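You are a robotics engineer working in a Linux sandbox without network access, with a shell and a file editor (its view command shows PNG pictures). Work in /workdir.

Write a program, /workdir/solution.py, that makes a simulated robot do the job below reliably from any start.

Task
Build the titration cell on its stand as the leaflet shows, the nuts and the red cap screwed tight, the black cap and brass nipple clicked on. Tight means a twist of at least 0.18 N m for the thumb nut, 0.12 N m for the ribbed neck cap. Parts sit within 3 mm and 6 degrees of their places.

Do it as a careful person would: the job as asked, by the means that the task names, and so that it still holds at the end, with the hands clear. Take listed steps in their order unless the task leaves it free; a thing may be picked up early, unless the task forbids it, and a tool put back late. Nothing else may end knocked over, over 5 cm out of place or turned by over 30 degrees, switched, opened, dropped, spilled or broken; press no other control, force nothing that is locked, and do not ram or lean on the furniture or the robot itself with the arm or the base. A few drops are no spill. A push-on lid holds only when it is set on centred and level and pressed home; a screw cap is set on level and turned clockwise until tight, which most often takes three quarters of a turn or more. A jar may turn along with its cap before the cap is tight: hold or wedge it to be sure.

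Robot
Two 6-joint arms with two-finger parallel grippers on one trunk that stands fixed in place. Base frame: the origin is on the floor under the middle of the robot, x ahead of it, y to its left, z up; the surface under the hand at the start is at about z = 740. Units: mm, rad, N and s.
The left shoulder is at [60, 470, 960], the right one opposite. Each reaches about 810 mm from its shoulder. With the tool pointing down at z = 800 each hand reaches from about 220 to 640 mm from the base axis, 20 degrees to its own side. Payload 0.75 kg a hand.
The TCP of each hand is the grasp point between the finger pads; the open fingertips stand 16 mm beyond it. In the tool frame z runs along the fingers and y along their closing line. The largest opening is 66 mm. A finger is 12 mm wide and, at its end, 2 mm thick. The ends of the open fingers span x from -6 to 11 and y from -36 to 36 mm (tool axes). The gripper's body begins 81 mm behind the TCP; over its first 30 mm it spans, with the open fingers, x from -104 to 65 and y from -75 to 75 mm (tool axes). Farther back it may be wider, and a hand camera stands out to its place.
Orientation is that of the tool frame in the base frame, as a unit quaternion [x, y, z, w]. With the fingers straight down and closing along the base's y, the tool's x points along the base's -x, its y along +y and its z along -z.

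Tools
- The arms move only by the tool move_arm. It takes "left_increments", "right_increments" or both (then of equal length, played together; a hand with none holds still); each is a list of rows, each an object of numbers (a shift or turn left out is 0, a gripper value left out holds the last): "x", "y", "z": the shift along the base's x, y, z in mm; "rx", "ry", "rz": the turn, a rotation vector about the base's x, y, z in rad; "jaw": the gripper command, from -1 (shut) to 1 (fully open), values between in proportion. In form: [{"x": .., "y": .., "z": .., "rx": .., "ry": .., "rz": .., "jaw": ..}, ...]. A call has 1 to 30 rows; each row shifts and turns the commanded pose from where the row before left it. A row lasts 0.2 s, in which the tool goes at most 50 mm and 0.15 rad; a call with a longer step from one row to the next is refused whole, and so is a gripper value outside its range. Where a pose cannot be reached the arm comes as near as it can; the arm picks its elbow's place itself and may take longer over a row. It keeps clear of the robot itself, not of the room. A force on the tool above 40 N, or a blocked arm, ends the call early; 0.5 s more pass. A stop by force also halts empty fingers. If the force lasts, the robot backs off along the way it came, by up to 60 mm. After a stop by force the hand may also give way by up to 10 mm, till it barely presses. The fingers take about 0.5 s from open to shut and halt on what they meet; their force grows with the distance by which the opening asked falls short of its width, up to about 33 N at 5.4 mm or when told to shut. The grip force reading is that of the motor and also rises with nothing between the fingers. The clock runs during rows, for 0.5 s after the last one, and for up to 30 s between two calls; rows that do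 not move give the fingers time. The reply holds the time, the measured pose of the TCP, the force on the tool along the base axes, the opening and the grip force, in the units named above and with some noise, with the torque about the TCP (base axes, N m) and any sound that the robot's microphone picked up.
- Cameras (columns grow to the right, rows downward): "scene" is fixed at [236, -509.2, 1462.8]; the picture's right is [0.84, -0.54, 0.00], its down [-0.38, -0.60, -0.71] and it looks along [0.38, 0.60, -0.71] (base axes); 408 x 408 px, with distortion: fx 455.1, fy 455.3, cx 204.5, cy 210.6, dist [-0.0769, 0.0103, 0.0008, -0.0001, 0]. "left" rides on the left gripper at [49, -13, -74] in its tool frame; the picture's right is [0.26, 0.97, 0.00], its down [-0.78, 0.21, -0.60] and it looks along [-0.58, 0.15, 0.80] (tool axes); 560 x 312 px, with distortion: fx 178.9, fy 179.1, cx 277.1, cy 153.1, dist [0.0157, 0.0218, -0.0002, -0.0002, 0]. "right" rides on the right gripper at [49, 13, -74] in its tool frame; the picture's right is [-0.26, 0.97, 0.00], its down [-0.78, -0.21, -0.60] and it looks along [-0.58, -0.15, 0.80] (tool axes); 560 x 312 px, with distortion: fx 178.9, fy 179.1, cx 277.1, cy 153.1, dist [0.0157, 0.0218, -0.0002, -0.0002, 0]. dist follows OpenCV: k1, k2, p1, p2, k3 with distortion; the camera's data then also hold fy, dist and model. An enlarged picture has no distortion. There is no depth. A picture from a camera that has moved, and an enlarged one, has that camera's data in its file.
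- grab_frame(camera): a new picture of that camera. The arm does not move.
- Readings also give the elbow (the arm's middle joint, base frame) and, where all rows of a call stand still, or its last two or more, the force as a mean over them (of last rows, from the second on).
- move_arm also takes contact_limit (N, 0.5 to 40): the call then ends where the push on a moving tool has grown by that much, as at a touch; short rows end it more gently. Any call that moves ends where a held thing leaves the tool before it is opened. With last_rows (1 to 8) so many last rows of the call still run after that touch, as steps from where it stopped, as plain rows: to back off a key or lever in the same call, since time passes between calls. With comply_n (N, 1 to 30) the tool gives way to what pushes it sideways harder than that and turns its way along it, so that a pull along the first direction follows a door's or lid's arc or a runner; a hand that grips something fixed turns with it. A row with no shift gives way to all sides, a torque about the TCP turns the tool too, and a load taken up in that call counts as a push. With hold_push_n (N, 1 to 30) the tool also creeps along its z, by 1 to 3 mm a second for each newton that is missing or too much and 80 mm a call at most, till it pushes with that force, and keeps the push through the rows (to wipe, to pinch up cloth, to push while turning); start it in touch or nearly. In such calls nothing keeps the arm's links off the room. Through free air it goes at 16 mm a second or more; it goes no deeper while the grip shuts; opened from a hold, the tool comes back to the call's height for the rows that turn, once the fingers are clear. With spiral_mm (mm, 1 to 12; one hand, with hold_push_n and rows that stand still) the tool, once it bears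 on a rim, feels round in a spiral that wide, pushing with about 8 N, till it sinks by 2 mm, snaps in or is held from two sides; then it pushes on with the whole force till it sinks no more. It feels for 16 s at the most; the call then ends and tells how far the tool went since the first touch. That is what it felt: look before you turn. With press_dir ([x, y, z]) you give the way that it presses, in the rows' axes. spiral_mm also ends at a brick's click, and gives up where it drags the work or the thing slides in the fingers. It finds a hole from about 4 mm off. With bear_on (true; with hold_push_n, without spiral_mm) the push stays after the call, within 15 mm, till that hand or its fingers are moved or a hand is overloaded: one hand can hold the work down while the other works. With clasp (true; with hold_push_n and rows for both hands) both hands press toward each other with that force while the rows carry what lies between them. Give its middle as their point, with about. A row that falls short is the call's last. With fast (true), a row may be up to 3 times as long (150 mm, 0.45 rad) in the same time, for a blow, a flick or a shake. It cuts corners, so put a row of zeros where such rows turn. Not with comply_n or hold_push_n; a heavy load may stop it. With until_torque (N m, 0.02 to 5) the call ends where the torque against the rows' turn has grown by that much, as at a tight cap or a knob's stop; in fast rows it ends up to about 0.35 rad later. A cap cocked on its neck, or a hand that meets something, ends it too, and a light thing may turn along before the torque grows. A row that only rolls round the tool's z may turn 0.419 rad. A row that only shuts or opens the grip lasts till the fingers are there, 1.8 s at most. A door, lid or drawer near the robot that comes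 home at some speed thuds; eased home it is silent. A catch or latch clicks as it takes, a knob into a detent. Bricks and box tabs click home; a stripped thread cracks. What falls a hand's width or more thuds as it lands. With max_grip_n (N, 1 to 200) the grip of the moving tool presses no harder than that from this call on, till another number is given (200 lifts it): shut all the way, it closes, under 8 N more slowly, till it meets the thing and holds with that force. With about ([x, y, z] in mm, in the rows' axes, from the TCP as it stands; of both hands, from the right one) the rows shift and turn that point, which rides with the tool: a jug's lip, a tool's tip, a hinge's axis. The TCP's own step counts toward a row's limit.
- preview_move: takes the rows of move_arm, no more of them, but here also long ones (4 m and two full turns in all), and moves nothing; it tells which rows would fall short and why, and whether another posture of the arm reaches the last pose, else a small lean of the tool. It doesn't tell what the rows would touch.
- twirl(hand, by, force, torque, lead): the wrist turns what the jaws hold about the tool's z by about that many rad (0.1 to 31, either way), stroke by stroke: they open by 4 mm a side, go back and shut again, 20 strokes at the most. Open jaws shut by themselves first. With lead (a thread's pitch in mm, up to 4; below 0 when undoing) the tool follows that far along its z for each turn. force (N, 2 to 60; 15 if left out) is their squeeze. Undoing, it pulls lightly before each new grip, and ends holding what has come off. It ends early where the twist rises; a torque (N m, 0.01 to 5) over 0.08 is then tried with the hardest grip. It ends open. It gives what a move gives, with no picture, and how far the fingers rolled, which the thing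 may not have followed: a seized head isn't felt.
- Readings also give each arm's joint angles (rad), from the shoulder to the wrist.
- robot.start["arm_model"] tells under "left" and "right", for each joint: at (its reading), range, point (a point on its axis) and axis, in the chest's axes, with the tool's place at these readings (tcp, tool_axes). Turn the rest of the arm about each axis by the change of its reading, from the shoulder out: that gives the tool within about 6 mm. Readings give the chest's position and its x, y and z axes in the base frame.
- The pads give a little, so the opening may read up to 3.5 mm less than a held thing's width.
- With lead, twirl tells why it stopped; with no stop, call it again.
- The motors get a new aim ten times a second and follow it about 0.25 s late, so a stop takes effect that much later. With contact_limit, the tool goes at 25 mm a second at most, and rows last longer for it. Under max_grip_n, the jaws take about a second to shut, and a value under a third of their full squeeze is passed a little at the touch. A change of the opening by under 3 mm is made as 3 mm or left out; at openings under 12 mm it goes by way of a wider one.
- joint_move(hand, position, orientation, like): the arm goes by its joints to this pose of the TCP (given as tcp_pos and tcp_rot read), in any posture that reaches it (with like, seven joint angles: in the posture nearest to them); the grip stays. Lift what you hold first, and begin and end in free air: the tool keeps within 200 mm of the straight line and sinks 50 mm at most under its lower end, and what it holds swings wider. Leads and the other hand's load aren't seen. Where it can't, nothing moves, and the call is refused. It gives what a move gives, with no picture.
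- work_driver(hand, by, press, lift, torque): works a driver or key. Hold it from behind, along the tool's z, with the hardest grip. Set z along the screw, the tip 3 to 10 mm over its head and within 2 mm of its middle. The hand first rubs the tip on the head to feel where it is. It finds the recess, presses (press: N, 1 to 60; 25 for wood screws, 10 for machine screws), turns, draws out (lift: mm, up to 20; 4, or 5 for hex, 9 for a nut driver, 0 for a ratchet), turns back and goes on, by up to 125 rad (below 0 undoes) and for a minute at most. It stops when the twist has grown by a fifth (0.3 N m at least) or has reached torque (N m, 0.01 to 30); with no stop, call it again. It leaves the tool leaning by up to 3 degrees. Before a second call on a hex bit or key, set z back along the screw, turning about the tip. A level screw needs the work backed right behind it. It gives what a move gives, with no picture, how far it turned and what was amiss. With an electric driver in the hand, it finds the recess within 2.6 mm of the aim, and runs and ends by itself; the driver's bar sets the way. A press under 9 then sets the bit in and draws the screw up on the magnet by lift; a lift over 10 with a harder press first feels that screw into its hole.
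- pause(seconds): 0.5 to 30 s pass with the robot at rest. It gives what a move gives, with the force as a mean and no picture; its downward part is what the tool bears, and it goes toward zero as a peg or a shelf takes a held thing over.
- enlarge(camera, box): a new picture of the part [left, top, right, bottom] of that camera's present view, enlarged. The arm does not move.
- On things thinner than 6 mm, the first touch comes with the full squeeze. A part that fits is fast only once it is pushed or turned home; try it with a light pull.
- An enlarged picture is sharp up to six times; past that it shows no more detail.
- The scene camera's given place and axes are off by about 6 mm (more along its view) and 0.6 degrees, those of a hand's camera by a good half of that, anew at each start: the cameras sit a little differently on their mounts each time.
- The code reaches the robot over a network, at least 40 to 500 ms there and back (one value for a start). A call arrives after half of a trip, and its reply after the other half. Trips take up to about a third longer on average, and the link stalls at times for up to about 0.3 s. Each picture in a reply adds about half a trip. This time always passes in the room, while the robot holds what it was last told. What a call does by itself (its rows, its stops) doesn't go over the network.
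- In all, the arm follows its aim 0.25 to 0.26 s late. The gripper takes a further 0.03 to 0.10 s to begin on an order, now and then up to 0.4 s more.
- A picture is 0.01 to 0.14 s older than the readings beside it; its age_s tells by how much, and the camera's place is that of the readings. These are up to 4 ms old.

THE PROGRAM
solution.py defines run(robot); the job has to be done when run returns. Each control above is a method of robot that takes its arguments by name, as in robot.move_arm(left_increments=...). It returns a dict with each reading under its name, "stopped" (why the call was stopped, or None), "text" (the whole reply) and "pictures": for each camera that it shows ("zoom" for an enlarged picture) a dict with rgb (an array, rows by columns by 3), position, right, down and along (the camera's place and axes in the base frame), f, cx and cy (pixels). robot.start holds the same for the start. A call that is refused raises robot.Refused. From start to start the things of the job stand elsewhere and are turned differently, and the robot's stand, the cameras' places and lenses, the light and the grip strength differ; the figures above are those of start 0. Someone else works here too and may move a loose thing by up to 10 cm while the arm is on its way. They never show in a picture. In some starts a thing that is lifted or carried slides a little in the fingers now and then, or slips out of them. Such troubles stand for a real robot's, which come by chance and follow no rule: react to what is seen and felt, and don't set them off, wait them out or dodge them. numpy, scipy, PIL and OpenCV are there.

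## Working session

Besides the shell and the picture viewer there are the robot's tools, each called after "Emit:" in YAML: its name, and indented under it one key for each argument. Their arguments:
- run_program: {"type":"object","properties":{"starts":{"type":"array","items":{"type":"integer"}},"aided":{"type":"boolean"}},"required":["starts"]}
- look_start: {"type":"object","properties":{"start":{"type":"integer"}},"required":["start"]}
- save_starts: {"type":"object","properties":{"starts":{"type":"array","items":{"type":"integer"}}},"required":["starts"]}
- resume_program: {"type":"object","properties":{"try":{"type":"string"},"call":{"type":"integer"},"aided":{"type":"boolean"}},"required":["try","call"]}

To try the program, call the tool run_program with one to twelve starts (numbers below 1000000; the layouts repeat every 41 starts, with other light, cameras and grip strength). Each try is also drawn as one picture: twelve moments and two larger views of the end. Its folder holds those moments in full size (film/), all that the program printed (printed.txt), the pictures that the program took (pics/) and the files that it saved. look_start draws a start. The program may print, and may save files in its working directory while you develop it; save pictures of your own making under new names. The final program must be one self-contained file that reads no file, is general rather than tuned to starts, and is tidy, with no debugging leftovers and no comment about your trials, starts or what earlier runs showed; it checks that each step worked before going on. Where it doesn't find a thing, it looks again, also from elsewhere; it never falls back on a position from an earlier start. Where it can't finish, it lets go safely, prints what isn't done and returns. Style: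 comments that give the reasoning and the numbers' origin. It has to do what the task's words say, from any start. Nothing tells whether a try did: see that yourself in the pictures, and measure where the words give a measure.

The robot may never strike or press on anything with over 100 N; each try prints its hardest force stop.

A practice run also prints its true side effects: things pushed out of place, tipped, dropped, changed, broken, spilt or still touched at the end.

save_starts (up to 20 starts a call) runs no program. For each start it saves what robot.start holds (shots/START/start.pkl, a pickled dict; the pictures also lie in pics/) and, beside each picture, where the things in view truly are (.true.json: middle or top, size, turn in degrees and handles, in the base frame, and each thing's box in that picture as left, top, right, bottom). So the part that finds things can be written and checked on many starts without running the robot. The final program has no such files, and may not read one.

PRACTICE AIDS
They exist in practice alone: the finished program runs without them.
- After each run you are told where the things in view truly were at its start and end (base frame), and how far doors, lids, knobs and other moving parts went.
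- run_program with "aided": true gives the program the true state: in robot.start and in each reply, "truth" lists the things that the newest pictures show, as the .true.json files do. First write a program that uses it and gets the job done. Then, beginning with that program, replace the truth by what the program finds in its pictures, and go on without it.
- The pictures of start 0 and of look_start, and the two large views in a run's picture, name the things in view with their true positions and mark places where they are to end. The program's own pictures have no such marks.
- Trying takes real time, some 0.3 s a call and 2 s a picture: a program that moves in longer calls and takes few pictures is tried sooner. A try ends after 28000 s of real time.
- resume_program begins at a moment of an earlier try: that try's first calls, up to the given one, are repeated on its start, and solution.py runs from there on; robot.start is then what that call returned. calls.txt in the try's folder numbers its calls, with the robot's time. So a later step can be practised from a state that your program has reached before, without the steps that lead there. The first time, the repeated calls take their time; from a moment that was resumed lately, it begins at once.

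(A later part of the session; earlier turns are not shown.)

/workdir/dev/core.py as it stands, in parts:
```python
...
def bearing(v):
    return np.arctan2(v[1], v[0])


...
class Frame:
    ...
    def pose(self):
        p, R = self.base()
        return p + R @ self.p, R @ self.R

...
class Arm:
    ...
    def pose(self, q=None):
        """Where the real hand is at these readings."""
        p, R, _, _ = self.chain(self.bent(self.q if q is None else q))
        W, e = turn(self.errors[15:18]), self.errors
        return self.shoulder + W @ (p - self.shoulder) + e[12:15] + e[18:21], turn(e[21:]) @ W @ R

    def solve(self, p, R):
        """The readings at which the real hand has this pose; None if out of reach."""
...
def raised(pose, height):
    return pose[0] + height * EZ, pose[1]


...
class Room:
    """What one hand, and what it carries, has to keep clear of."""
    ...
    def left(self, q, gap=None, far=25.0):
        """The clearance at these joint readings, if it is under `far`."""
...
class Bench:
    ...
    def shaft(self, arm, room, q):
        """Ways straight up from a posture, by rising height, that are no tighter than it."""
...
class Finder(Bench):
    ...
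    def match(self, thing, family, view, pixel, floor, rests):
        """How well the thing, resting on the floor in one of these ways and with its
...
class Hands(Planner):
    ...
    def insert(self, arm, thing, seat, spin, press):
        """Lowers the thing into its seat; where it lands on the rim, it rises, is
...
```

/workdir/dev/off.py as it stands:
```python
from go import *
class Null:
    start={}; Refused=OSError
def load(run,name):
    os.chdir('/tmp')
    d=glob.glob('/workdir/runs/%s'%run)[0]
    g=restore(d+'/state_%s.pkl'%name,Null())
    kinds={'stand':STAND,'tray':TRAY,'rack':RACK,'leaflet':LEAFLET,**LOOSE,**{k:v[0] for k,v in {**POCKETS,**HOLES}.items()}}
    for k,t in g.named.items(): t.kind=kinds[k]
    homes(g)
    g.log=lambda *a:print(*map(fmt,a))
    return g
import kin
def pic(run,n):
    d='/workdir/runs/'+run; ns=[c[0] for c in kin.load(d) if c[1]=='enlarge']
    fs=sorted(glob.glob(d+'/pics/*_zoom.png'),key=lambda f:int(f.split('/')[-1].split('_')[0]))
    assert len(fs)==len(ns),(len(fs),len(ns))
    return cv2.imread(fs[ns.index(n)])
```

```bash
cd /workdir; python3 dev/sm.py 047 | cut -c1-1000; awk '/SAVED gas_inlet call/{f=1} f' runs/047_start48/log.txt | grep -v "sink\|lower" | head -70 | cut -c1-170
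```

```text
047_start1 stir_bar@288(54) plan stir bar (0,right,57) (2,left,90); bar [-1.1 -0.4  7.5] 0.36 | first_nut@462(107) T0.41/13 | second_nut@584(122) T0.39/16 | red_cap@702(88) T0.28/2 | first_sleeve@762(60) plan first sleeve (12,left,20) (7,left,0) | third_sleeve@973(177) 929 LOST third sleeve it does not go into its place
047_start15 stir_bar@254(55) plan stir bar (0,right,51) (2,left,90); bar [ 0.8 -1.   7.5] 3.85 | first_nut@453(136) T0.40/12 | second_nut@602(149) T0.46/17 | red_cap@717(75) T0.28/2 | first_sleeve@750(33) plan first sleeve (-2,left,20) | third_sleeve@841(56) plan third sleeve (11,right,34) (7,left,0)
047_start17 stir_bar@282(54) plan stir bar (0,right,57) (2,left,90); bar [2.5 1.1 7.5] -2.42 | gasket@320(38) 285 LOST gasket it is not where it was | first_nut@485(123) T0.44/18 | second_nut@601(116) T0.42/16 | red_cap@722(91) T0.33/6 | first_sleeve@805(83) plan first sleeve (8,left,41) (7,left,0); 751 TEXT stopped in row 8 (left hand): the arm was blocked (hand on so; 752 LOST first sleeve the left arm was stopped on its way; 753 TEXT stopped in row 8 (left hand): the arm was blocked (hand on so; plan first sleeve (-3,left,46); 765 LOST first sleeve it is not where it was
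047_start18 stir_bar@247(50) plan stir bar (1,right,51) (-3,right,90); plan stir bar (-4,right,90); bar [-1.7  0.1  7.5] 1.74 | first_nut@415(106) T0.38/11 | second_nut@529(114) T0.44/7 | red_cap@640(79) 564 LOST red cap it is not where it was; T0.37/4 | gas_inlet@861(35) plan gas inlet (-3,right,41)
047_start19 stir_bar@264(54) plan stir bar (-1,right,51) (0,left,90); bar [-1.2 -0.4  7.5] 0.34 | first_nut@427(100) T0.39/9 | second_nut@551(124) T0.43/17 | red_cap@657(66) T0.34/4 | black_cap@975(38) 940 LOST black cap it is not where it was
047_start46 stir_bar@265(60) plan stir bar (0,right,51) (1,left,90); bar [-0.4  0.7  7.5] -0.61 | first_nut@429(100) T0.42/7 | second_nut@564(135) T0.44/17 | septum@627(63) | red_cap@696(69) T0.31/4 | first_sleeve@777(81) plan first sleeve (11,left,28) (7,left,10); plan first sleeve (12,left,10) (7,left,10) | second_sleeve@832(55)
047_start47 stir_bar@278(74) plan stir bar (-2,right,46) (1,left,90); 235 LOST stir bar it is not where it was; bar [0.4 0.  7.5] 1.11 | first_nut@458(111) T0.39/14 | second_nut@595(137) T0.44/8 | red_cap@690(65) T0.30/4
047_start48 stir_bar@260(66) plan stir bar (1,right,51) (1,right,90); bar [0.3 0.5 7.5] 1.27 | first_nut@477(132) T0.37/14 | second_nut@600(123) T0.41/16 | red_cap@702(74) T0.36/2 | first_sleeve@744(42) plan first sleeve (-2,right,10) | third_sleeve@837(60) plan third sleeve (12,right,10) (7,right,10) | gas_inlet@975(62) plan gas inlet (-8,right,41) (8,right,57) (2,right,39) | failed@976(1) 975 LOST nipple the right arm has no free way; 976 FAILED
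975 SAVED gas_inlet call 975
975 plan nipple (7, 'left', 10)
975 LOST nipple the right arm has no free way
976 find stand 0.00 None
976 find stand 0.00 None
976 find stand 0.00 None
976 find stand 0.00 None
976 find stand 0.00 None
976 find stand 0.00 None
976 find stand 0.00 None
976 find stand 0.00 None
976 find stand 0.00 None
976 find stand 0.00 None
976 find stand 0.00 None
976 find stand 0.00 None
976 find stand 0.00 None
976 find stand 0.00 None
976 find stand 0.00 None
976 find stand 0.00 None
976 find stand 0.00 None
976 find stand 0.00 None
976 find stand 0.00 None
976 find stand 0.00 None
976 find stand 0.00 None
976 find stand 0.00 None
976 find stand 0.00 None
976 find stand 0.00 None
976 find stand 0.00 None
976 find stand 0.00 None
976 find stand 0.00 None
976 find stand 0.00 None
976 find stand 0.00 None
976 find stand 0.00 None
976 find stand 0.00 None
976 find stand 0.00 None
976 find stand 0.00 None
976 find stand 0.00 None
976 find stand 0.00 None
976 find stand 0.00 None
976 find stand 0.00 None
976 find stand 0.00 None
976 find stand 0.00 None
976 find stand 0.00 None
976 find stand 0.00 None
976 find stand 0.00 None
976 find stand 0.00 None
976 find stand 0.00 None
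976 find stand 0.00 None
976 find stand 0.00 None
976 find stand 0.00 None
976 find stand 0.00 None
976 find stand 0.00 None
976 FAILED Traceback (most recent call last):
  File "/workdir/dev/go.py", line 34, in go
    try: g.work(); print('ALL DONE')
         ~~~~~~^^
  File "/workdir/dev/go.py", line 18, in work
    s.fit_part(*step); s.done.append(step[1]); s.save(step[1])
    ~~~~~~~~~~^^^^^^^
  File "/workdir/dev/core.py", line 2095, in fit_part
    self.persist(thing, seat, lambda: do(thing, seat, *more))
    ~~~~~~~~~~~~^^^^^^^^^^^^^^^^^^^^^^^^^^^^^^^^^^^^^^^^^^^^^
  File "/workdir/dev/core.py", line 1970, in persist
    self.recover(thing, seat)
    ~~~~~~~~~~~~^^^^^^^^^^^^^
  File "/workdir/dev/core.py", line 1953, in recover
    self.confirm(stand)
    ~~~~~~~~~~~~^^^^^^^
  File "/workdir/dev/core.py", line 1917, in confirm
    self.find(thing)
```

```bash
cd /workdir; cat > dev/ctx.sh <<'E'
#!/bin/bash
# ctx.sh run a b
awk -v a=$2 -v b=$3 '{n=int($1)} n>=a && n<=b' /workdir/runs/$1/log.txt | grep -v "${4:-   sink\|   lower}" | cut -c1-${5:-170}
E
chmod +x dev/ctx.sh; dev/ctx.sh 047_start17 282 292; echo; dev/ctx.sh 047_start18 561 572; echo; dev/ctx.sh 047_start19 937 948; echo; dev/ctx.sh 047_start47 228 252; echo; dev/ctx.sh 047_start17 722 772
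```

```text
282.132 left stir bar 0.62 0.63 [ 73 635] d [ 1.4 -3.1 -0. ] [-0.1 -0.1 -2.4] 1.01s
282 SEATED bar [2.5 1.1 7.5] -2.42
282 SAVED stir_bar call 282
282 plan gasket (10, 'left', 0)
285.133 left gasket 0.09 [171] d [-1.3 -4.9  0.2] [-0.  0.  0.] 0.14s
285 LOST gasket it is not where it was
287.134 left stand 0.61 0.59 0.58 0.56 [343  71  63  42] d [ 0.3 -0.1 -0.1] [-0.   0.1 -0.2] 0.66s
287 SAVED lost call 287
287 find gasket 0.00 None
289.135 left gasket 0.47 [177] d [-0.3  0.6  1.3] [-0.4  0.  -0. ] 0.10s
289.136 left gasket 0.75 [119] d [-0.9 -0.8 -0.3] [-0.2 -0.   0. ] 0.10s
289.137 left gasket 0.21 [188] d [-6.  0. -0.] [ 0.2 -0.  -0.4] 0.09s
289   blob gasket 0.08 0 0.70 [267.1 177.3 746. ] 0.00
291.138 left gasket 0.34 [407] d [-1.   0.   1.1] [0.1 0.3 0. ] 0.59s
291.139 left gasket 0.76 [234] d [-0.7 -0.1  0.4] [-0.  -0.1  0. ] 0.27s
291.140 left gasket 0.13 [202] d [-6.   7.6  0.1] [ 0.4  0.5 -3. ] 0.13s
291   blob gasket 0.09 0 0.76 [267.  177.8 746. ] 0.00
291 find gasket 0.76 [267.  177.8 746. ]
291 plan gasket (10, 'left', 0)

561.216 right septum 0.81 0.63 0.79 [ 89 483  10] d [ 0.1 -0.4  0.5] [ 0.4 -0.5 -0.1] 0.65s
561 SEATED septum [ 0.  -0.5  0.6] 0.43
561 SAVED septum call 561
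561 plan red cap (11, 'left', 28)
564.217 left red cap 0.12 [160] d [-5.7 -6.  -0.1] [-0.1  0.  -0. ] 0.09s
564 LOST red cap it is not where it was
566.218 left stand 0.66 0.82 0.68 0.00 [168  22  29   0] d [ 0.3 -0.6  0.1] [-0.   0.   0.1] 0.92s
566 SAVED lost call 566
566 find red cap 0.00 None
568.219 left red cap 0.70 [57] d [-0.7 -0.3 -0.3] [ 0.1 -0.1  0. ] 0.03s
568.220 left red cap 0.45 [66] d [-3.5 -2.3 -0.4] [0. 0. 0.] 0.03s
568.221 left red cap 0.41 [48] d [ 1.2 -0.8 -0. ] [0.1 0.  2.1] 0.03s
568   blob red cap 0.45 0 0.70 [631.4 456.8 740. ] 0.00
570.222 left red cap 0.72 [146] d [ 0.2 -0.2 -0.6] [ 0.4 -0.7  0. ] 0.04s
570.223 left red cap 0.50 [175] d [ 0.2 -0.2 -0.6] [ 0.3 -0.7 -0. ] 0.03s
570.224 left red cap 0.32 [158] d [-0.   0.2 -0.1] [ 0.  -0.  -1.4] 0.05s
570   blob red cap 0.47 0 0.73 [632.1 457.  740. ] 0.00
570 find red cap 0.73 [632.1 457.  740. ]
570 plan red cap (12, 'left', 10)
572.225 left red cap 0.71 [170] d [-0.6 -0.2  0.1] [ 0.3 -0.3  0. ] 0.10s

937.257 left nipple 0.61 0.68 0.76 [146  72  67] d [-0.4  0.6 -2. ] [0.1 0.5 0. ] 0.50s
937 SEATED nipple [-0.   0.1 -0.4] 0.50
937 SAVED nipple call 937
937 plan black cap (8, 'left', 10)
940.258 left black cap 0.01 [190] d [-0.3 -0.2  0. ] [ 0.  0. -0.] 0.34s
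940 LOST black cap it is not where it was
942.259 left stand 0.66 0.79 0.69 0.70 [207   6  16  27] d [0.1 0.1 0.3] [ 0.  -0.   0.1] 2.39s
942 SAVED lost call 942
942 find black cap 0.00 None
944.260 left black cap 0.63 [42] d [ 0.9 -0.  -0. ] [-0. -0. -0.] 0.03s
944.261 left black cap 0.45 [47] d [-0.  -0.8 -0.1] [ 0.  -0.1 -0. ] 0.03s
944.262 left black cap 0.42 [47] d [-1.  -1.4 -0.1] [-0.   0.   0.2] 0.04s
944   blob black cap 0.54 0 0.63 [625.8 432.9 740. ] 0.00
946.263 left black cap 0.63 [138] d [-0.5 -0.1  0.1] [-0. -0.  0.] 0.03s
946.264 left black cap 0.47 [135] d [ 0.6 -0.2 -1.1] [ 0.1 -0.2 -0. ] 0.04s
946.265 left black cap 0.35 [143] d [-0.  -0.4 -0.4] [-0.   0.2  1.5] 0.04s
946   blob black cap 0.53 0 0.63 [625.6 432.9 740. ] 0.00
946 find black cap 0.63 [625.6 432.9 740. ]
946 plan black cap (8, 'left', 10)
948.266 left black cap 0.62 [180] d [-0.2 -0.3  0.4] [0.1 0.  0. ] 0.10s

229.105 right stir bar 0.68 [102] d [3.4 1.  0.7] [0.2 0.  0.6] 0.16s
229 plan stir bar (0, 'left', 90)
233.106 left stir bar 0.62 [97] d [ 1.1 -0.9  0.2] [-0.5 -0.  -0.2] 0.09s
235.107 left stir bar 0.31 [98] d [-0.2  0.1  0.2] [ 0.1 -0.   0.1] 0.11s
235 LOST stir bar it is not where it was
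238.108 left stand 0.64 0.63 0.59 0.62 [329  75  63 236] d [ 0.5 -0.5 -0.5] [-0.1  0.  -0. ] 0.40s
238 SAVED lost call 238
238 find stir bar 0.00 None
241.109 right stir bar 0.37 [41] d [-0.3 -0.8  0. ] [ 0.  -0.   0.2] 0.05s
241.110 right stir bar 0.40 [42] d [-0.4  4.6 -0.1] [ 0.   0.  -0.6] 0.08s
241.111 right stir bar 0.24 [42] d [ -3.7 -11.2   0.2] [-0.  -0.  -0.6] 0.12s
241   blob stir bar 0.22 0 0.40 [ 435.7 -131.9  754.4] 90.00
241.112 right stir bar 0.37 [42] d [ 0.2 -1.7  0. ] [ 0.  -0.   0.5] 0.19s
241.113 right stir bar 0.24 [43] d [ 1.6 15.2 -0.1] [0.  0.  0.3] 0.10s
241.114 right stir bar 0.35 [42] d [4.6 3.4 0.2] [ 0.  -0.   0.1] 0.06s
241   blob stir bar 0.22 0 0.37 [403.1 -86.6 754.4] 90.00
241.115 right stir bar 0.64 [37] d [-1.4 -0.7 -0.3] [-0.   0.  -0.7] 0.09s
241.116 right stir bar 0.58 [36] d [ 0.6 -0.8 -0.2] [-0.  -0.   1.2] 0.06s
241.117 right stir bar 0.48 [37] d [ 2.  -1.1  0.2] [-0.   0.  -0.1] 0.06s
241   blob stir bar 0.20 0 0.64 [293.2 -71.7 744.5] 90.00
243.118 right stir bar 0.69 [80] d [-0.1 -0.1  0.4] [ 0.1  0.  -1. ] 0.06s
243.119 right stir bar 0.68 [80] d [-0.1 -0.1  0.5] [0.1 0.  2. ] 0.06s
243.120 right stir bar 0.47 [82] d [-0.3  0.   0.1] [-0.1  0.   3. ] 0.07s
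243   blob stir bar 0.09 0 0.69 [292.9 -71.3 744.5] 90.00
243 find stir bar 0.69 [292.9 -71.3 744.5]
243 plan stir bar (0, 'left', 90)
247.121 left stir bar 0.64 [97] d [ 1.  -0.8  0.3] [-0.5  0.  -0.1] 0.13s
249.122 left stir bar 0.65 [97] d [-0.3  0.3 -0.2] [-0.2  0.   0.1] 0.20s

722.221 left red cap 0.75 0.71 0.79 [159 266  19] d [0.1 0.1 0.1] [ 0.8  0.2 -0. ] 0.72s
722 SEATED red cap [-0.  -0.1  0.6] 0.86
722 SAVED red_cap call 722
722 plan first sleeve (4, 'left', 41)
726.222 left first sleeve 0.65 [152] d [-1.   0.1  0.5] [ 0.1 -0.1  0.3] 0.12s
728.223 left first sleeve 0.66 [165] d [-0.1  0.2  0.2] [0.1 0.  0. ] 0.12s
734 grasped first sleeve 19.60 20.90 [-0.2  0.8 -2.9] [-2.1  3.2  1.7]
735 lifted 19.60 [ 2.9 -5.3 -2.3]
735 plan first sleeve (8, 'left', 41) (7, 'left', 0)
739.224 left first sleeve 0.56 [167] d [-0.1 -3.4 -1.1] [-1.  -0.4 -0. ] 0.22s
750.225 left first sleeve 0.61 [190] d [ 1.8 -0.2 -0.1] [-0.  -0.1  0. ] 0.44s
750 plan first sleeve (7, 'left', 0)
751 TEXT stops so far: 1
751 TEXT stopped in row 8 (left hand): the arm was blocked (hand on something outside); the commanded pose is now the measured one
752 TEXT stops so far: 1
752 LOST first sleeve the left arm was stopped on its way
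753 TEXT stops so far: 2
753 TEXT stopped in row 8 (left hand): the arm was blocked (hand on something outside); the commanded pose is now the measured one
754 TEXT stops so far: 2
755 TEXT stops so far: 2
756 TEXT stops so far: 2
757.226 left stand 0.41 [124] d [-8.   1.1  0. ] [0.  0.  0.6] 0.11s
757.227 left stand 0.42 [124] d [-5.7  3.2  0. ] [-0.  -0.  -0.5] 0.11s
757.228 left stand 0.40 [143] d [-7.7  1.1 -0. ] [-0.   0.   0.3] 0.10s
757.229 left stand 0.52 [117] d [-1.9 -3.1 -0. ] [ 0.  -0.   3.4] 0.16s
757.230 left stand 0.55 [137] d [-7.4  1.3 -0.1] [0.  0.  2.8] 0.11s
757.231 left stand 0.50 [117] d [-0.6 -0.2 -0.1] [ 0.  -0.  -4.1] 0.10s
757.232 left stand 0.47 [137] d [-6.6  2.1 -0. ] [ 0.   0.  -6.5] 0.13s
757.233 left stand 0.42 [107] d [-7.2  1.8  0.1] [-0.  -0.  -0.6] 0.12s
757.234 left stand 0.35 [107] d [-2.1 -6.1 -0.1] [ 0.  -0.   1.7] 0.15s
757.235 left stand 0.36 [87] d [-5.9  3.3  0. ] [ 0.  -0.  -0.2] 0.13s
757.236 left stand 0.33 [95] d [ 25.2 -35.7  -0. ] [-0.   0.   1.5] 0.32s
757.237 left stand 0.55 [135] d [-7.5  1.4 -0.1] [ 0.  -0.   2.8] 0.15s
757 SAVED lost call 757
757 find first sleeve 0.00 None
758 TEXT stops so far: 2
759 TEXT stops so far: 2
760.238 right first sleeve 0.53 [54] d [-0.6 -0.9 -0.1] [ 0.  -0.1 -0. ] 0.05s
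760.239 right first sleeve 0.43 [58] d [0.5 0.3 0.1] [ 0.1 -0.2 -0. ] 0.04s
760.240 right first sleeve 0.40 [52] d [ 1.  -1.7 -0. ] [ 0.1 -0.   1.5] 0.03s
760   blob first sleeve 0.25 0 0.53 [311.9 -40.9 752.5] 0.00
760.241 right first sleeve 0.29 [52] d [-0.7  2.2 -0.1] [0. 0. 0.] 0.06s
760.242 right first sleeve 0.29 [51] d [-0.2  1.8 -0. ] [-0.  0. -0.] 0.04s
760.243 right first sleeve 0.28 [51] d [2.7 0.9 0.1] [0.  0.  0.5] 0.03s
760   blob first sleeve 0.23 0 0.29 [454.4 -83.6 760.3] 79.84
760.244 right first sleeve 0.34 [52] d [ 0.2  1.1 -0. ] [ 0. -0.  0.] 0.03s
760.245 right first sleeve 0.31 [52] d [-0.9  1.7 -0.1] [ 0. -0.  0.] 0.03s
760.246 right first sleeve 0.33 [52] d [-1.8  1.  -0.1] [0.  0.1 0.8] 0.03s
760   blob first sleeve 0.22 0 0.34 [ 489.9 -101.5  762.5] 0.00
760.247 right first sleeve 0.30 [8] d [ 1.8 -2.1  0.1] [-0. -0. -0.] 0.02s
760.248 right first sleeve 0.00 [7] d [ 0.7 -3.1  0.1] [-0. -0.  0.] 0.03s
760.249 right first sleeve 0.00 [7] d [-0.4 -2.7  0. ] [-0.  -0.   0.1] 0.03s
760   blob first sleeve 0.15 0 0.10 [ 485.3 -156.7  760.3] 79.84
760.250 right first sleeve 0.38 [47] d [-1.4 -3.6  0.1] [0.  0.1 0.5] 0.03s
760.251 right first sleeve 0.30 [48] d [1.8 1.1 0.1] [ 0.  -0.  -0.5] 0.03s
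760.252 right first sleeve 0.27 [14] d [-0.3 -4.4  0.1] [ 0.  0. -0.] 0.03s
760   blob first sleeve 0.08 0 0.36 [ 405.4 -174.3  760.3] 79.84
760.253 right first sleeve 0.31 [19] d [ 0.6 -0.7  0. ] [-0.  -0.   0.2] 0.03s
760.254 right first sleeve 0.44 [21] d [10.1  0.5  0.2] [ 0. -0. -1.] 0.03s
760.255 right first sleeve 0.50 [34] d [-2.8  0.6  0. ] [0. 0. 0.] 0.03s
760   blob first sleeve 0.08 0 0.00 None None
760.256 right first sleeve 0.33 [25] d [3.9 2.1 0.1] [ 0.   0.  -0.1] 0.02s
760.257 right first sleeve 0.46 [20] d [13.7  0.4  0.5] [-0.   0.   0.3] 0.03s
760.258 right first sleeve 0.22 [34] d [ 9.7 -4.1  0.4] [-0.  -0.1  0.1] 0.07s
760   blob first sleeve 0.07 0 0.00 None None
760.259 right first sleeve 0.51 [14] d [1.4 1.4 0.1] [-0.  -0.  -0.1] 0.03s
760.260 right first sleeve 0.59 [19] d [-1.1 -1.5 -0.1] [ 0.  -0.   0.3] 0.03s
760.261 right first sleeve 0.52 [12] d [1.8 1.5 0.1] [ 0.  -0.   0.3] 0.05s
760   blob first sleeve 0.07 0 0.00 None None
760.262 right first sleeve 0.62 [52] d [ 3.   0.3 -0. ] [0.  0.1 0. ] 0.03s
760.263 right first sleeve 0.45 [44] d [ 3.7 -1.7  0.1] [ 0. -0.  0.] 0.04s
760.264 right first sleeve 0.47 [44] d [1.2 2.4 0. ] [ 0.   0.  -0.4] 0.03s
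760   blob first sleeve 0.05 0 0.62 [ 433.7 -138.5  762.5] 0.00
761 TEXT stops so far: 2
762.265 right first sleeve 0.31 [166] d [ 0.6 -0.8 -0. ] [ 0.   0.  -1.9] 0.06s
762.266 right first sleeve 0.21 [142] d [ 0.2 -0.1 -0.7] [-0.1  0.   0. ] 0.05s
762.267 right first sleeve 0.39 [38] d [-0.9 -0.3  0.1] [ 0.1  0.  -0. ] 0.03s
762   blob first sleeve 0.06 0 0.31 [434.8 -94.3 760.3] 79.84
762.268 right first sleeve 0.17 [138] d [-0.1 -0.2  0.1] [-0. -0. -0.] 0.05s
762.269 right first sleeve 0.15 [118] d [-0.4 -0.5 -0.1] [-0. -0. -0.] 0.03s
762.270 right first sleeve 0.22 [61] d [12.   0.7  0.7] [ 0.2 -0.  -0.5] 0.03s
762   blob first sleeve 0.06 0 0.15 [ 473.6 -160.6  758.5] 180.00
762.271 right first sleeve 0.35 [107] d [-1.7 -3.3 -0.1] [-0.  -0.1 -1.7] 0.03s
762.272 right first sleeve 0.26 [136] d [ 2.9 14.5  0.6] [0.  0.  0.8] 0.03s
762.273 right first sleeve 0.32 [60] d [15.4 -5.8  0.5] [-0.  -0.   0.8] 0.04s
762   blob first sleeve 0.03 0 0.25 [ 407.7 -111.6  750.3] 79.84
762.274 right first sleeve 0.31 [116] d [-0.8 -2.2 -0.2] [-0.  -0.   1.3] 0.03s
762.275 right first sleeve 0.27 [109] d [ -5.4 -14.8  -0.5] [-0.  -0.1 -1.8] 0.03s
762.276 right first sleeve 0.22 [121] d [-0.1  1.1 -0.2] [ 0.   0.1 -1.9] 0.03s
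762   blob first sleeve 0.02 0 0.28 [ 413.  -100.3  750.3] 79.84
762.277 right first sleeve 0.29 [105] d [6.  1.9 0.4] [-0.2  0.2  0. ] 0.03s
762.278 right first sleeve 0.71 [145] d [ 2.2  1.4 -3.4] [-0.2  0.6  0. ] 0.03s
762.279 right first sleeve 0.32 [96] d [3.9 1.4 0. ] [-0.1 -0.  -0.3] 0.03s
762   blob first sleeve 0.02 0 0.65 [ 435.6 -139.6  762.5] 0.00
762 find first sleeve 0.65 [ 435.6 -139.6  762.5]
762 plan first sleeve (-3, 'left', 46)
763 TEXT stops so far: 2
764 TEXT stops so far: 2
765.280 left first sleeve 0.33 [160] d [-3.5  5.6 -0.5] [ 0.1 -0.2 -0. ] 0.10s
765 LOST first sleeve it is not where it was
766 TEXT stops so far: 2
767.281 left stand 0.63 0.00 0.54 0.54 [207   0  34  18] d [1.  0.8 0.5] [0.  0.  0.2] 1.72s
767 SAVED lost call 767
767 find first sleeve 0.00 None
768 TEXT stops so far: 2
769 TEXT stops so far: 2
770.282 right first sleeve 0.28 [53] d [ 2.4 -0.9  0. ] [-0. -0.  0.] 0.12s
770.283 right first sleeve 0.32 [51] d [ 1.4 -2.3 -0. ] [-0.  -0.  -0.2] 0.03s
770.284 right first sleeve 0.31 [52] d [0.1 1.3 0. ] [-0.   0.   0.4] 0.03s
770   blob first sleeve 0.23 0 0.32 [455.6 -86.4 760.3] 79.84
770.285 right first sleeve 0.18 [26] d [-2.6 -2.7 -0. ] [-0.  0. -0.] 0.04s
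770.286 right first sleeve 0.33 [26] d [-0.1 -1.  -0. ] [ 0.1 -0.  -0.2] 0.06s
770.287 right first sleeve 0.27 [32] d [ 0.8 -0.7  0. ] [-0.  -0.  -0.2] 0.07s
770   blob first sleeve 0.23 0 0.23 [ 394.7 -236.7  760.3] 79.84
770.288 right first sleeve 0.33 [53] d [-1.8  0.6 -0.1] [ 0.  0. -0.] 0.07s
770.289 right first sleeve 0.34 [52] d [0.3 0.9 0.1] [-0.  -0.  -0.5] 0.03s
770.290 right first sleeve 0.33 [51] d [0.  0.7 0. ] [0.  0.  0.5] 0.04s
770   blob first sleeve 0.22 0 0.34 [ 505.9 -101.4  760.3] 79.84
770.291 right first sleeve 0.29 [54] d [ 0.6  0.6 -0.1] [-0.   0.1  0. ] 0.07s
770.292 right first sleeve 0.30 [51] d [-0.4  0.4 -0. ] [0.  0.  0.3] 0.03s
770.293 right first sleeve 0.28 [51] d [ 2.6 -0.7  0.1] [-0.   0.   0.3] 0.04s
770   blob first sleeve 0.22 0 0.30 [ 488.8 -154.4  760.3] 79.84
770.294 right first sleeve 0.13 [57] d [-1.   0.9 -0.1] [ 0.   0.1 -0. ] 0.03s
770.295 right first sleeve 0.15 [57] d [-1.1 -1.4 -0.1] [-0.  0. -0.] 0.03s
770.296 right first sleeve 0.22 [53] d [-1.3 -0.7  0. ] [-0.  -0.1 -0.3] 0.04s
770   blob first sleeve 0.22 0 0.22 [ 473.  -209.9  760.3] 79.84
770.297 right first sleeve 0.62 [48] d [-0.1 -0.7 -0.1] [-0.1  0.1 -0. ] 0.03s
770.298 right first sleeve 0.44 [53] d [1.5 1.4 0.1] [-0.  0. -0.] 0.05s
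770.299 right first sleeve 0.43 [38] d [-1.3 -0.4  0. ] [-0. -0. -0.] 0.03s
770   blob first sleeve 0.21 0 0.59 [311.6 -40.  752.5] 0.00
770.300 right first sleeve 0.62 [48] d [-0.1 -0.7 -0.1] [-0.1  0.1 -0. ] 0.03s
770.301 right first sleeve 0.45 [52] d [0.8 0.7 0.1] [-0.  0. -0.] 0.03s
770.302 right first sleeve 0.39 [37] d [ 0.2 -0.3  0. ] [-0.  -0.  -0.1] 0.03s
770   blob first sleeve 0.20 0 0.59 [311.6 -40.  752.5] 0.00
770.303 right first sleeve 0.51 [19] d [ 0.4 -1.9  0. ] [ 0.  -0.   0.1] 0.03s
770.304 right first sleeve 0.40 [51] d [ 0.4  2.9 -0. ] [0.  0.1 0.7] 0.04s
770.305 right first sleeve 0.37 [51] d [2.1 0.6 0.2] [0.  0.  0.3] 0.05s
770   blob first sleeve 0.13 0 0.40 [ 601.7 -263.3  757.3] 79.84
770.306 right first sleeve 0.57 [58] d [ 5.2 -0.1 -0.2] [ 0.  -0.1  0. ] 0.08s
770.307 right first sleeve 0.44 [50] d [ 3.9  3.5 -0. ] [-0.1 -0.   0. ] 0.05s
770.308 right first sleeve 0.20 [36] d [-8.9  2.3 -0. ] [ 0.   0.  -0.2] 0.05s
770   blob first sleeve 0.07 0 0.57 [ 418.1 -191.1  762.5] 0.00
770.309 right first sleeve 0.40 [53] d [2.1 0.2 0.2] [-0.  -0.1  0. ] 0.04s
770.310 right first sleeve 0.41 [54] d [ 4.  -0.8  0.1] [ 0.  -0.1  0. ] 0.04s
770.311 right first sleeve 0.38 [40] d [2.1 0.5 0. ] [-0.1 -0.  -0.2] 0.03s
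770   blob first sleeve 0.06 0 0.00 None None
771 TEXT stops so far: 2
772.312 right first sleeve 0.66 [173] d [ 0.2 -0.1 -0.5] [ 0.7 -0.4 -0. ] 0.14s
772.313 right first sleeve 0.30 [184] d [ 0.1 -0.6  0.6] [-0.4 -0.4 -0. ] 0.12s
772.314 right first sleeve 0.27 [170] d [0.6 0.5 0.4] [ 0.3 -0.2  1.5] 0.08s
772   blob first sleeve 0.14 0 0.67 [311.9 -40.1 752.5] 0.00
772 find first sleeve 0.67 [311.9 -40.1 752.5]
772 plan first sleeve (7, 'left', 0)
```

```bash
cd /workdir; cat > /tmp/t.py <<'E'
import sys; sys.path.insert(0,'/workdir/dev')
from off import *
g=load('047_start48','gas_inlet')
a=g.right; room=Room(g,a)
print(a.q,a.pose()[0],a.gap,room.left(a.q), 'left',g.left.pose()[0],g.left.q)
for t in g.things:
    r=Room(g,a,[x for x in g.things if x is not t],alone=True); v=r.left(a.q)
    if v<25: print(t.name,v)
print('other',Room(g,a,g.things).left(a.q))
print([ (len(w),a.pose(w[-1])[0],room.left(w[-1])) for w in g.shaft(a,room,a.q)])
start=a.pose()
for h in (5,10,20,30,60):
    q=a.solve(*raised(start,h)); print(h,q, q is not None and (room.left(q),Room(g,a,g.things).left(q)))
print(np.round(a.limits,2).T)
E
python3 /tmp/t.py; dev/ctx.sh 047_start48 950 975
```

```text
[ 1.3  0.8  1.  -0.7  1.4  1.7] [350.7  17.4 941.9] 25.5 -0.9209972895636724 left [ 377.7  187.3 1008.7] [ 0.4  0.1  1.9  0.9  1.1 -1.8]
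stand -0.9209972895636724
leaflet -0.9209972895636724
tray -0.9209972895636724
first sleeve -0.9209972895636724
second sleeve -0.9209972895636724
third sleeve -0.9209972895636724
septum -0.9209972895636724
first spacer -0.9209972895636724
second spacer -0.9209972895636724
stir bar -0.9209972895636724
stopper -0.9209972895636724
rack -0.9209972895636724
gas inlet -0.9209972895636724
generator -0.9209972895636724
bead tube -0.9209972895636724
indicator -0.9209972895636724
head -0.9209972895636724
gasket -0.9209972895636724
red cap -0.9209972895636724
first nut -0.9209972895636724
second nut -0.9209972895636724
black cap -0.9209972895636724
nipple -0.9209972895636724
cup -0.9209972895636724
other -0.9209972895636724
[(1, array([350.7,  17.4, 941.9]), np.float64(-0.9209972895636724)), (4, array([350.7,  17.4, 971.9]), np.float64(-0.9204891964051569)), (7, array([ 350.7,   17.4, 1001.9]), np.float64(-0.9172367991527324)), (11, array([ 350.7,   17.4, 1041.9]), np.float64(-0.9141743347234694))]
5 [ 1.3  0.8  1.  -0.7  1.4  1.7] (np.float64(-0.9204831897352506), np.float64(-0.9204831897352506))
10 [ 1.3  0.8  0.9 -0.7  1.5  1.7] (np.float64(-0.9204825332219286), np.float64(-0.9204825332219286))
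20 [ 1.3  0.7  0.9 -0.7  1.5  1.6] (np.float64(-0.9204839109653733), np.float64(-0.9204839109653733))
30 [ 1.3  0.7  0.9 -0.7  1.5  1.6] (np.float64(-0.9204891964051569), np.float64(-0.9204891964051569))
60 [ 1.3  0.7  0.8 -0.7  1.6  1.6] (np.float64(-0.9205330657590309), np.float64(-0.9205330657590309))
[[-3.  -1.8  0.  -3.   0.3 -3. ]
 [ 3.   1.2  3.1  3.   2.2  3. ]]
950 grasped gas inlet 16.50 17.70 [1.1 0.6 0.6] [-2.5 -0.8  1.7]
951 lifted 16.50 [ 4.   1.6 -3.3]
951 plan gas inlet (8, 'right', 40)
956.256 left third sleeve 0.72 0.76 0.69 [48 82 12] d [-0.5 -0.2 -0. ] [0.  0.  0.1] 0.44s
956.257 left gas inlet 0.64 [89] d [-2.1  0.1 -0.2] [-0.1  2.3  0. ] 0.15s
957.258 right third sleeve 0.00 0.73 0.76 [ 0 51 14] d [-0.1 -0.2 -0. ] [-0.  0.  0.] 0.20s
957.259 right gas inlet 0.59 [115] d [ 0.2 -0.2  0.3] [-0.4  0.3  0. ] 0.13s
957 SAVED gas_inlet_over call 957
974.260 left gas inlet 0.72 0.71 0.77 [ 82  29 189] d [ 0.4 -0.3  0.4] [-0.4  0.1  0. ] 0.53s
975.261 right gas inlet 0.70 0.76 0.72 [ 93  49 233] d [ 0.1  0.7 -0.1] [-0.  -0.1 -0. ] 2.45s
975 SEATED gas inlet [ 0.5 -0.2  0.5] 0.38
975 SAVED gas_inlet call 975
975 plan nipple (7, 'left', 10)
975 LOST nipple the right arm has no free way
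```

```bash
cd /workdir; cat > /tmp/t.py <<'E'
import sys; sys.path.insert(0,'/workdir/dev')
from off import *
g=load('047_start17','red_cap')
C=kin.load('/workdir/runs/047_start17')
a=g.left
print('stand',g.named['stand'].p,bearing(g.named['stand'].R[:,0])/DEG)
for n,name,args,reply,_ in C:
    if 747<=n<=755 and name!='enlarge':
        rows=args.get('left_increments') or args.get('right_increments')
        print(n,name,'L' if 'left_increments' in args else 'R',rows and len(rows),reply['left_tcp_pos'],reply['left_joint angles'],reply['left_ft_force'],reply['left_finger_gap'],reply['left_elbow'])
        if n in(751,753):
            for r in rows: print('    ',{k:round(v,2) for k,v in r.items()})
        a.q=np.delete(reply['left_joint angles'],2); a.gap=reply['left_finger_gap']
        print('   ',a.pose()[0],[(t.name,round(v,1)) for t in g.things if (v:=Room(g,a,[x for x in g.things if x is not t],alone=True).left(a.q,None,40))<Room(g,a,g.things,alone=True).left(a.q,None,40)],Room(g,a,g.things,alone=True).left(a.q,None,40))
E
python3 /tmp/t.py; python3 - <<'E'
import sys; sys.path.insert(0,'/workdir/dev')
from off import *
import json
ims=[pic('047_start17',n) for n in (750,757)]
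cv2.imwrite('/tmp/m.png',np.vstack([cv2.resize(x,(840,468)) for x in ims]))
E
ls runs/047_start17/film | head -20
```

```text
stand [411.6 101.9 740. ] -97.91078845204662
747 move_arm L 1 [305.0, -35.2, 770.5] [0.965, 0.754, 0.0, 1.618, 1.175, 0.483, -1.635] [1.1, -2.0, 6.9] 19.6 [200.8, 265.1, 1137.9]
    [311.8 -34.2 769.4] [('stand', np.float64(0.5)), ('second spacer', np.float64(2.8)), ('head', np.float64(10.1))] 11.639075641266913
748 move_arm L 2 [304.1, -32.6, 766.0] [0.965, 0.759, 0.0, 1.618, 1.152, 0.483, -1.62] [-0.7, 1.2, 0.4] 29.4 [202.0, 264.9, 1136.9]
    [311.1 -31.8 765.3] [('stand', np.float64(-1.6)), ('second spacer', np.float64(3.0))] 7.467604446658356
749 move_arm L 5 [304.6, -32.8, 792.3] [0.965, 0.7, 0.0, 1.623, 1.058, 0.51, -1.522] [1.5, -5.2, -4.1] 29.4 [196.1, 273.9, 1151.0]
    [310.7 -32.5 791.4] [('stand', np.float64(7.8)), ('septum', np.float64(32.8)), ('second spacer', np.float64(3.1)), ('head', np.float64(-3.7)), ('red cap', np.float64(28.1)), ('second nut', np.float64(10.6)), ('cup', np.float64(26.6)), ('gasket', np.float64(22.3))] 33.54328662381579
751 move_arm L 10 [292.9, -21.8, 793.4] [0.97, 0.682, 0.0, 1.614, 0.883, 0.588, -1.332] [2.1, -5.0, -7.8] 29.4 [192.9, 276.1, 1155.0]
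     {'x': 1.4, 'y': 0.3, 'z': 9.5, 'rx': 0.0, 'ry': -0.0, 'rz': -0.0}
     {'x': -0.2, 'y': 0.6, 'z': 9.8, 'rx': 0.0, 'ry': -0.0, 'rz': 0.0}
     {'x': 2.1, 'y': -2.7, 'z': 13.9, 'rx': -0.01, 'ry': -0.01, 'rz': 0.0}
     {'x': -0.2, 'y': 0.7, 'z': 9.9, 'rx': 0.0, 'ry': -0.0, 'rz': 0.0}
     {'x': -0.1, 'y': 0.6, 'z': 9.8, 'rx': 0.0, 'ry': -0.0, 'rz': 0.0}
     {'x': -0.2, 'y': 0.7, 'z': 9.8, 'rx': 0.0, 'ry': -0.0, 'rz': 0.0}
     {'x': -0.2, 'y': 0.6, 'z': 9.9, 'rx': 0.0, 'ry': -0.0, 'rz': 0.0}
     {'x': -0.1, 'y': 0.6, 'z': 9.8, 'rx': 0.0, 'ry': -0.0, 'rz': 0.0}
     {'x': -0.2, 'y': 0.6, 'z': 9.9, 'rx': 0.0, 'ry': -0.0, 'rz': 0.0}
     {'x': -0.1, 'y': 0.7, 'z': 9.9, 'rx': 0.0, 'ry': -0.0, 'rz': 0.0}
    [298.8 -22.7 793.1] [('stand', np.float64(14.3)), ('second spacer', np.float64(9.8)), ('head', np.float64(0.5)), ('red cap', np.float64(31.8)), ('second nut', np.float64(11.1)), ('cup', np.float64(27.4)), ('gasket', np.float64(22.6))] 34.06696345615842
752 joint_move R None [292.2, -21.3, 792.2] [0.972, 0.684, 0.0, 1.613, 0.871, 0.59, -1.323] [0.8, -2.8, -8.8] 29.4 [192.9, 274.9, 1155.1]
    [297.7 -22.1 791.6] [('stand', np.float64(15.1)), ('second spacer', np.float64(10.4)), ('head', np.float64(1.3)), ('second nut', np.float64(12.5)), ('cup', np.float64(27.7)), ('gasket', np.float64(23.1))] 32.50079269422986
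753 move_arm L 10 [279.6, -11.6, 793.8] [0.981, 0.674, 0.0, 1.593, 0.74, 0.686, -1.155] [2.4, -6.0, -7.4] 29.4 [189.9, 276.1, 1156.7]
     {'x': -0.9, 'y': 1.1, 'z': 8.6, 'rx': 0.01, 'ry': -0.0, 'rz': -0.0}
     {'x': -0.1, 'y': 0.6, 'z': 9.9, 'rx': 0.0, 'ry': -0.0, 'rz': 0.0}
     {'x': -0.2, 'y': 0.6, 'z': 9.9, 'rx': 0.0, 'ry': -0.0, 'rz': 0.0}
     {'x': -0.2, 'y': 0.6, 'z': 9.8, 'rx': 0.0, 'ry': -0.0, 'rz': 0.0}
     {'x': -0.1, 'y': 0.7, 'z': 9.9, 'rx': 0.0, 'ry': -0.0, 'rz': 0.0}
     {'x': -0.2, 'y': 0.6, 'z': 9.9, 'rx': 0.0, 'ry': -0.0, 'rz': 0.0}
     {'x': -0.2, 'y': 0.6, 'z': 9.9, 'rx': 0.0, 'ry': -0.0, 'rz': 0.0}
     {'x': -0.1, 'y': 0.6, 'z': 9.9, 'rx': 0.0, 'ry': -0.0, 'rz': 0.0}
     {'x': -0.2, 'y': 0.6, 'z': 9.9, 'rx': 0.0, 'ry': -0.0, 'rz': 0.0}
     {'x': -0.1, 'y': 0.5, 'z': 9.9, 'rx': 0.0, 'ry': -0.0, 'rz': 0.0}
    [284.7 -13.6 793.7] [('stand', np.float64(23.2)), ('second spacer', np.float64(18.7)), ('head', np.float64(9.0)), ('red cap', np.float64(32.3)), ('second nut', np.float64(17.0)), ('cup', np.float64(30.2)), ('gasket', np.float64(25.5))] 33.45508699810307
754 joint_move R None [279.3, -10.6, 792.7] [0.983, 0.675, 0.0, 1.593, 0.73, 0.686, -1.152] [1.3, -2.1, -8.6] 29.4 [189.8, 274.9, 1157.1]
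    [284.1 -12.9 792.6] [('stand', np.float64(23.7)), ('second spacer', np.float64(19.1)), ('head', np.float64(9.6)), ('second nut', np.float64(17.8)), ('cup', np.float64(30.6)), ('gasket', np.float64(25.9))] 32.33558084029198
755 move_arm L 6 [279.2, -11.3, 852.6] [0.984, 0.559, 0.0, 1.567, 0.623, 0.796, -1.014] [0.1, 0.1, -2.1] 29.4 [175.9, 295.0, 1183.1]
    [284.  -13.7 852.6] [('stand', np.float64(33.8)), ('head', np.float64(23.8)), ('second nut', np.float64(23.3))] 36.42867511866234
00_0s.png
01_55s.png
02_120s.png
03_193s.png
04_296s.png
05_458s.png
06_701s.png
07_879s.png
08_1094s.png
09_1350s.png
10_1753s.png
11_2050s.png
```

```bash
cd /workdir; cat > dev/standtrack.py <<'E'
import sys; sys.path.insert(0,'/workdir/dev')
from off import *
for d in sorted(glob.glob('/workdir/runs/%s*'%sys.argv[1])):
    r=d.split('/')[-1]; out=[]
    for s in 'survey stand stir_bar head first_nut second_nut red_cap third_sleeve stopper'.split():
        try: g=load(r,s)
        except FileNotFoundError: continue
        t=g.named['stand']; out.append('%d,%d,%.0f'%(*t.p[:2],bearing(t.R[:,0])/DEG%360-180))
    print(r,' | '.join(out))
E
python3 dev/standtrack.py 047; dev/ctx.sh 047_start15 330 610 | grep "stroke\|centred\|turned\|SAVED"
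```

```text
047_start1 448,102,88 | 399,99,92 | 398,98,92 | 398,98,92 | 400,100,92 | 399,99,91 | 392,100,86 | 391,100,86 | 391,100,86
047_start15 442,78,93 | 409,98,83 | 408,99,83 | 408,98,83 | 408,100,84 | 405,98,82 | 401,97,79 | 400,96,79 | 400,96,78
047_start17 517,74,88 | 414,102,80 | 414,102,80 | 414,102,80 | 413,103,81 | 411,101,82 | 411,101,82 | 405,104,77 | 405,103,77
047_start18 445,63,95 | 364,27,96 | 364,27,96 | 364,27,96 | 364,28,97 | 364,23,94 | 364,24,94 | 365,24,94 | 364,24,94
047_start19 486,62,76 | 390,32,79 | 389,32,79 | 389,32,79 | 388,34,79 | 388,30,78 | 386,31,77 | 386,31,76 | 386,31,76
047_start46 460,69,91 | 384,85,92 | 384,85,92 | 384,84,92 | 385,86,93 | 384,86,93 | 383,87,92 | 383,86,92 | 383,86,91
047_start47 473,92,93 | 377,31,98 | 376,31,98 | 375,31,98 | 375,32,100 | 374,29,97 | 374,29,97 | 374,29,96 | 374,29,96
047_start48 478,50,94 | 371,-3,90 | 370,-3,90 | 370,-4,90 | 371,-3,89 | 370,-5,88 | 371,-5,88 | 371,-5,88
336 SAVED first_nut_over call 336
368 stroke 7.08 [-0.6  0.3 43.8] [-1.1  1.  -2.9] [409.3  99.2 740. ]
374   centred [0.4 0.3 0.7]
376   turned 26.80 2.69 False
379 stroke 6.38 [1.  2.  0.2] [ 1.2 -2.   0.6] [409.5  99.3 740. ]
381   turned 26.80 2.69 False
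384 stroke 5.28 [ 1.7  2.1 -0.3] [ 2.2 -1.4  0.3] [409.1  99.4 740. ]
390   centred [-0.   0.3  0.6]
392   turned 26.30 2.69 False
395 stroke 4.39 [1.1 1.6 0.6] [ 0.1  0.1 -0.3] [408.3 100.6 740. ]
397   turned 26.60 2.69 False
400 stroke 3.26 [1.3 1.1 0.5] [ 0.5 -0.3 -1.8] [408.2 100.7 740. ]
402   turned 26.80 2.69 False
405 stroke 1.84 [1.6 1.4 0.3] [ 1.4 -1.1  0.9] [408.1 100.8 740. ]
409   turned 26.60 2.70 False
412 stroke 1.04 [1.5 1.7 0.3] [ 2.1 -1.1 -0.6] [408.3 100.7 740. ]
416   turned 26.30 2.69 False
419 stroke -0.06 [1.8 1.7 0.3] [ 2.4 -2.   0.1] [408.4 100.8 740. ]
425   centred [-0.2  0.8 -0.3]
448   turned 26.30 -2.06 True
451 stroke -0.15 [0.3 2.3 0.6] [-1.4  1.7 -1.6] [408.7 100.8 740. ]
453 SAVED first_nut call 453
469 SAVED second_nut_over call 469
490 stroke 7.02 [-1.5  0.5 43.2] [ 4.6 -3.8  0.5] [408.9 100.2 740. ]
496   centred [-0.5  0.4 -0.6]
498   turned 26.60 2.69 False
501 stroke 6.12 [ 0.9  2.3 -1.4] [ 1.7 -3.5  0.5] [408.6 100.4 740. ]
506   centred [-0.1 -0.4  4.1]
508   turned 26.30 2.69 False
511 stroke 5.01 [0.5 1.6 0.6] [ 1.4 -2.6  0.6] [408.4 100.3 740. ]
513   turned 26.50 2.69 False
516 stroke 4.01 [2.6 1.5 3.8] [-3.   3.8 -1.5] [407.7 100.  740. ]
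522   centred [1.2 0.5 0.7]
524   turned 26.80 2.68 False
527 stroke 2.95 [3.  1.7 0.1] [ 3.9 -5.   0.9] [407.6  99.6 740. ]
533   centred [-0.9  1.  -0.5]
535   turned 26.60 2.69 False
538 stroke 1.80 [2.1 2.4 1.2] [-1.1  1.7 -0.6] [406.   98.6 740. ]
544   centred [-0.9 -1.2 -1.2]
548   turned 26.10 2.69 False
551 stroke 0.84 [ 1.   1.2 -0.1] [-0.9  1.3 -0.7] [405.8  98.3 740. ]
555   turned 26.60 2.69 False
558 stroke -0.27 [ 0.6  2.6 -0.7] [ 0.9  0.1 -0.5] [405.7  98.4 740. ]
565   centred [ 0.7  0.  -0.5]
597   turned 26.30 -1.78 True
600 stroke -0.39 [ 1.6  0.7 -1.3] [ 2.2 -3.2  0.8] [405.9  98.5 740. ]
602 SAVED second_nut call 602
```

```bash
cd /workdir; python3 - <<'E'
import glob,re,numpy as np
np.set_printoptions(precision=1,suppress=True,linewidth=200)
def vec(s): return np.array(s.split(),float)
for d in sorted(glob.glob('runs/047*')):
    rows=[];out=[];prev=None; firsts=[]; side=''
    for l in open(d+'/log.txt'):
        m=re.match(r'\d+\.\d+ (left|right) ',l)
        if m: side=m[1][0]
        m=re.match(r'\d+ stroke \S+ \[(.*?)\] \[(.*?)\] \[(.*?)\]',l)
        if m:
            v=vec(m[1])
            if v[2]<20:
                rows.append(v)
                if prev is not None: firsts.append(v-prev)
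            prev=None
        m=re.match(r'\d+   centred \[(.*?)\]',l)
        if m: prev=vec(m[1])
        if 'SAVED' in l and rows:
            out.append('%s n%d c%d mean%s jump%s'%(side,len(rows),len(firsts),np.mean(rows,0),np.mean(firsts,0))); rows=[];firsts=[]
    print(d[9:],' | '.join(out))
E
```

```text
start1 l n8 c1 mean[ 1.2 -0.2 -0.8] jump[1.7 1.  0.2] | l n8 c2 mean[ 1.3  0.4 -1.2] jump[ 1.8  0.2 -0.3] | l n3 c3 mean[ 3.8 -1.  -1. ] jump[ 3.8 -2.   0.7]
start15 l n8 c3 mean[1.3 1.7 0.3] jump[0.7 1.5 0.1] | l n8 c6 mean[1.5 1.7 0.3] jump[ 1.6  1.6 -0.5] | l n3 c2 mean[ 0.9  1.4 -1.7] jump[ 0.8  1.8 -1.2]
start17 l n8 c2 mean[-0.2 -1.4 -1.6] jump[ 0.6 -1.3 -0.1] | l n8 c1 mean[ 0.6 -1.1 -0.3] jump[ 0.3  1.4 -1.6] | l n3 c1 mean[-0.8 -1.  -0.3] jump[-0.1 -2.2 -0.3]
start18 l n8 c1 mean[ 1.   0.5 -0. ] jump[ 0.4  0.5 -0.3] | r n8 c3 mean[-0.9  1.1 -0.6] jump[-0.5  2.2 -0.3] | l n4 c1 mean[ 1.2 -0.2  2. ] jump[ 1.3 -0.5  0.7]
start19 l n8 c1 mean[ 0.3  0.7 -1.1] jump[-0.1  0.7 -0.3] | r n8 c2 mean[ 0.1  0.4 -1. ] jump[ 0.3  0.6 -0.8] | l n3 c1 mean[-0.1  0.4 -2.1] jump[ 0.8 -0.3 -0.5]
start46 l n8 c1 mean[ 1.   0.6 -0.6] jump[2.  1.2 0.1] | l n9 c1 mean[1.5 0.1 0.5] jump[ 1.5 -0.2  2.9] | l n3 c1 mean[ 1.4 -0.1 -2.8] jump[ 1.9 -0.3 -0.1]
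start47 l n8 c1 mean[-0.2  1.6 -0.2] jump[0.  1.  0.4] | r n9 c4 mean[ 1.5 -0.4  1.1] jump[ 1.9 -0.4  1.5] | l n3 c1 mean[-1.   0.1  2.6] jump[-1.3 -0.1  1.4]
start48 l n8 c4 mean[ 0.  -2.   0.4] jump[ 0.3 -1.5 -0.4] | r n8 c2 mean[-0.1  0.2 -2.4] jump[0.6 0.8 0.4] | r n4 c2 mean[1.4 0.9 1.1] jump[2.  1.8 2. ]
```

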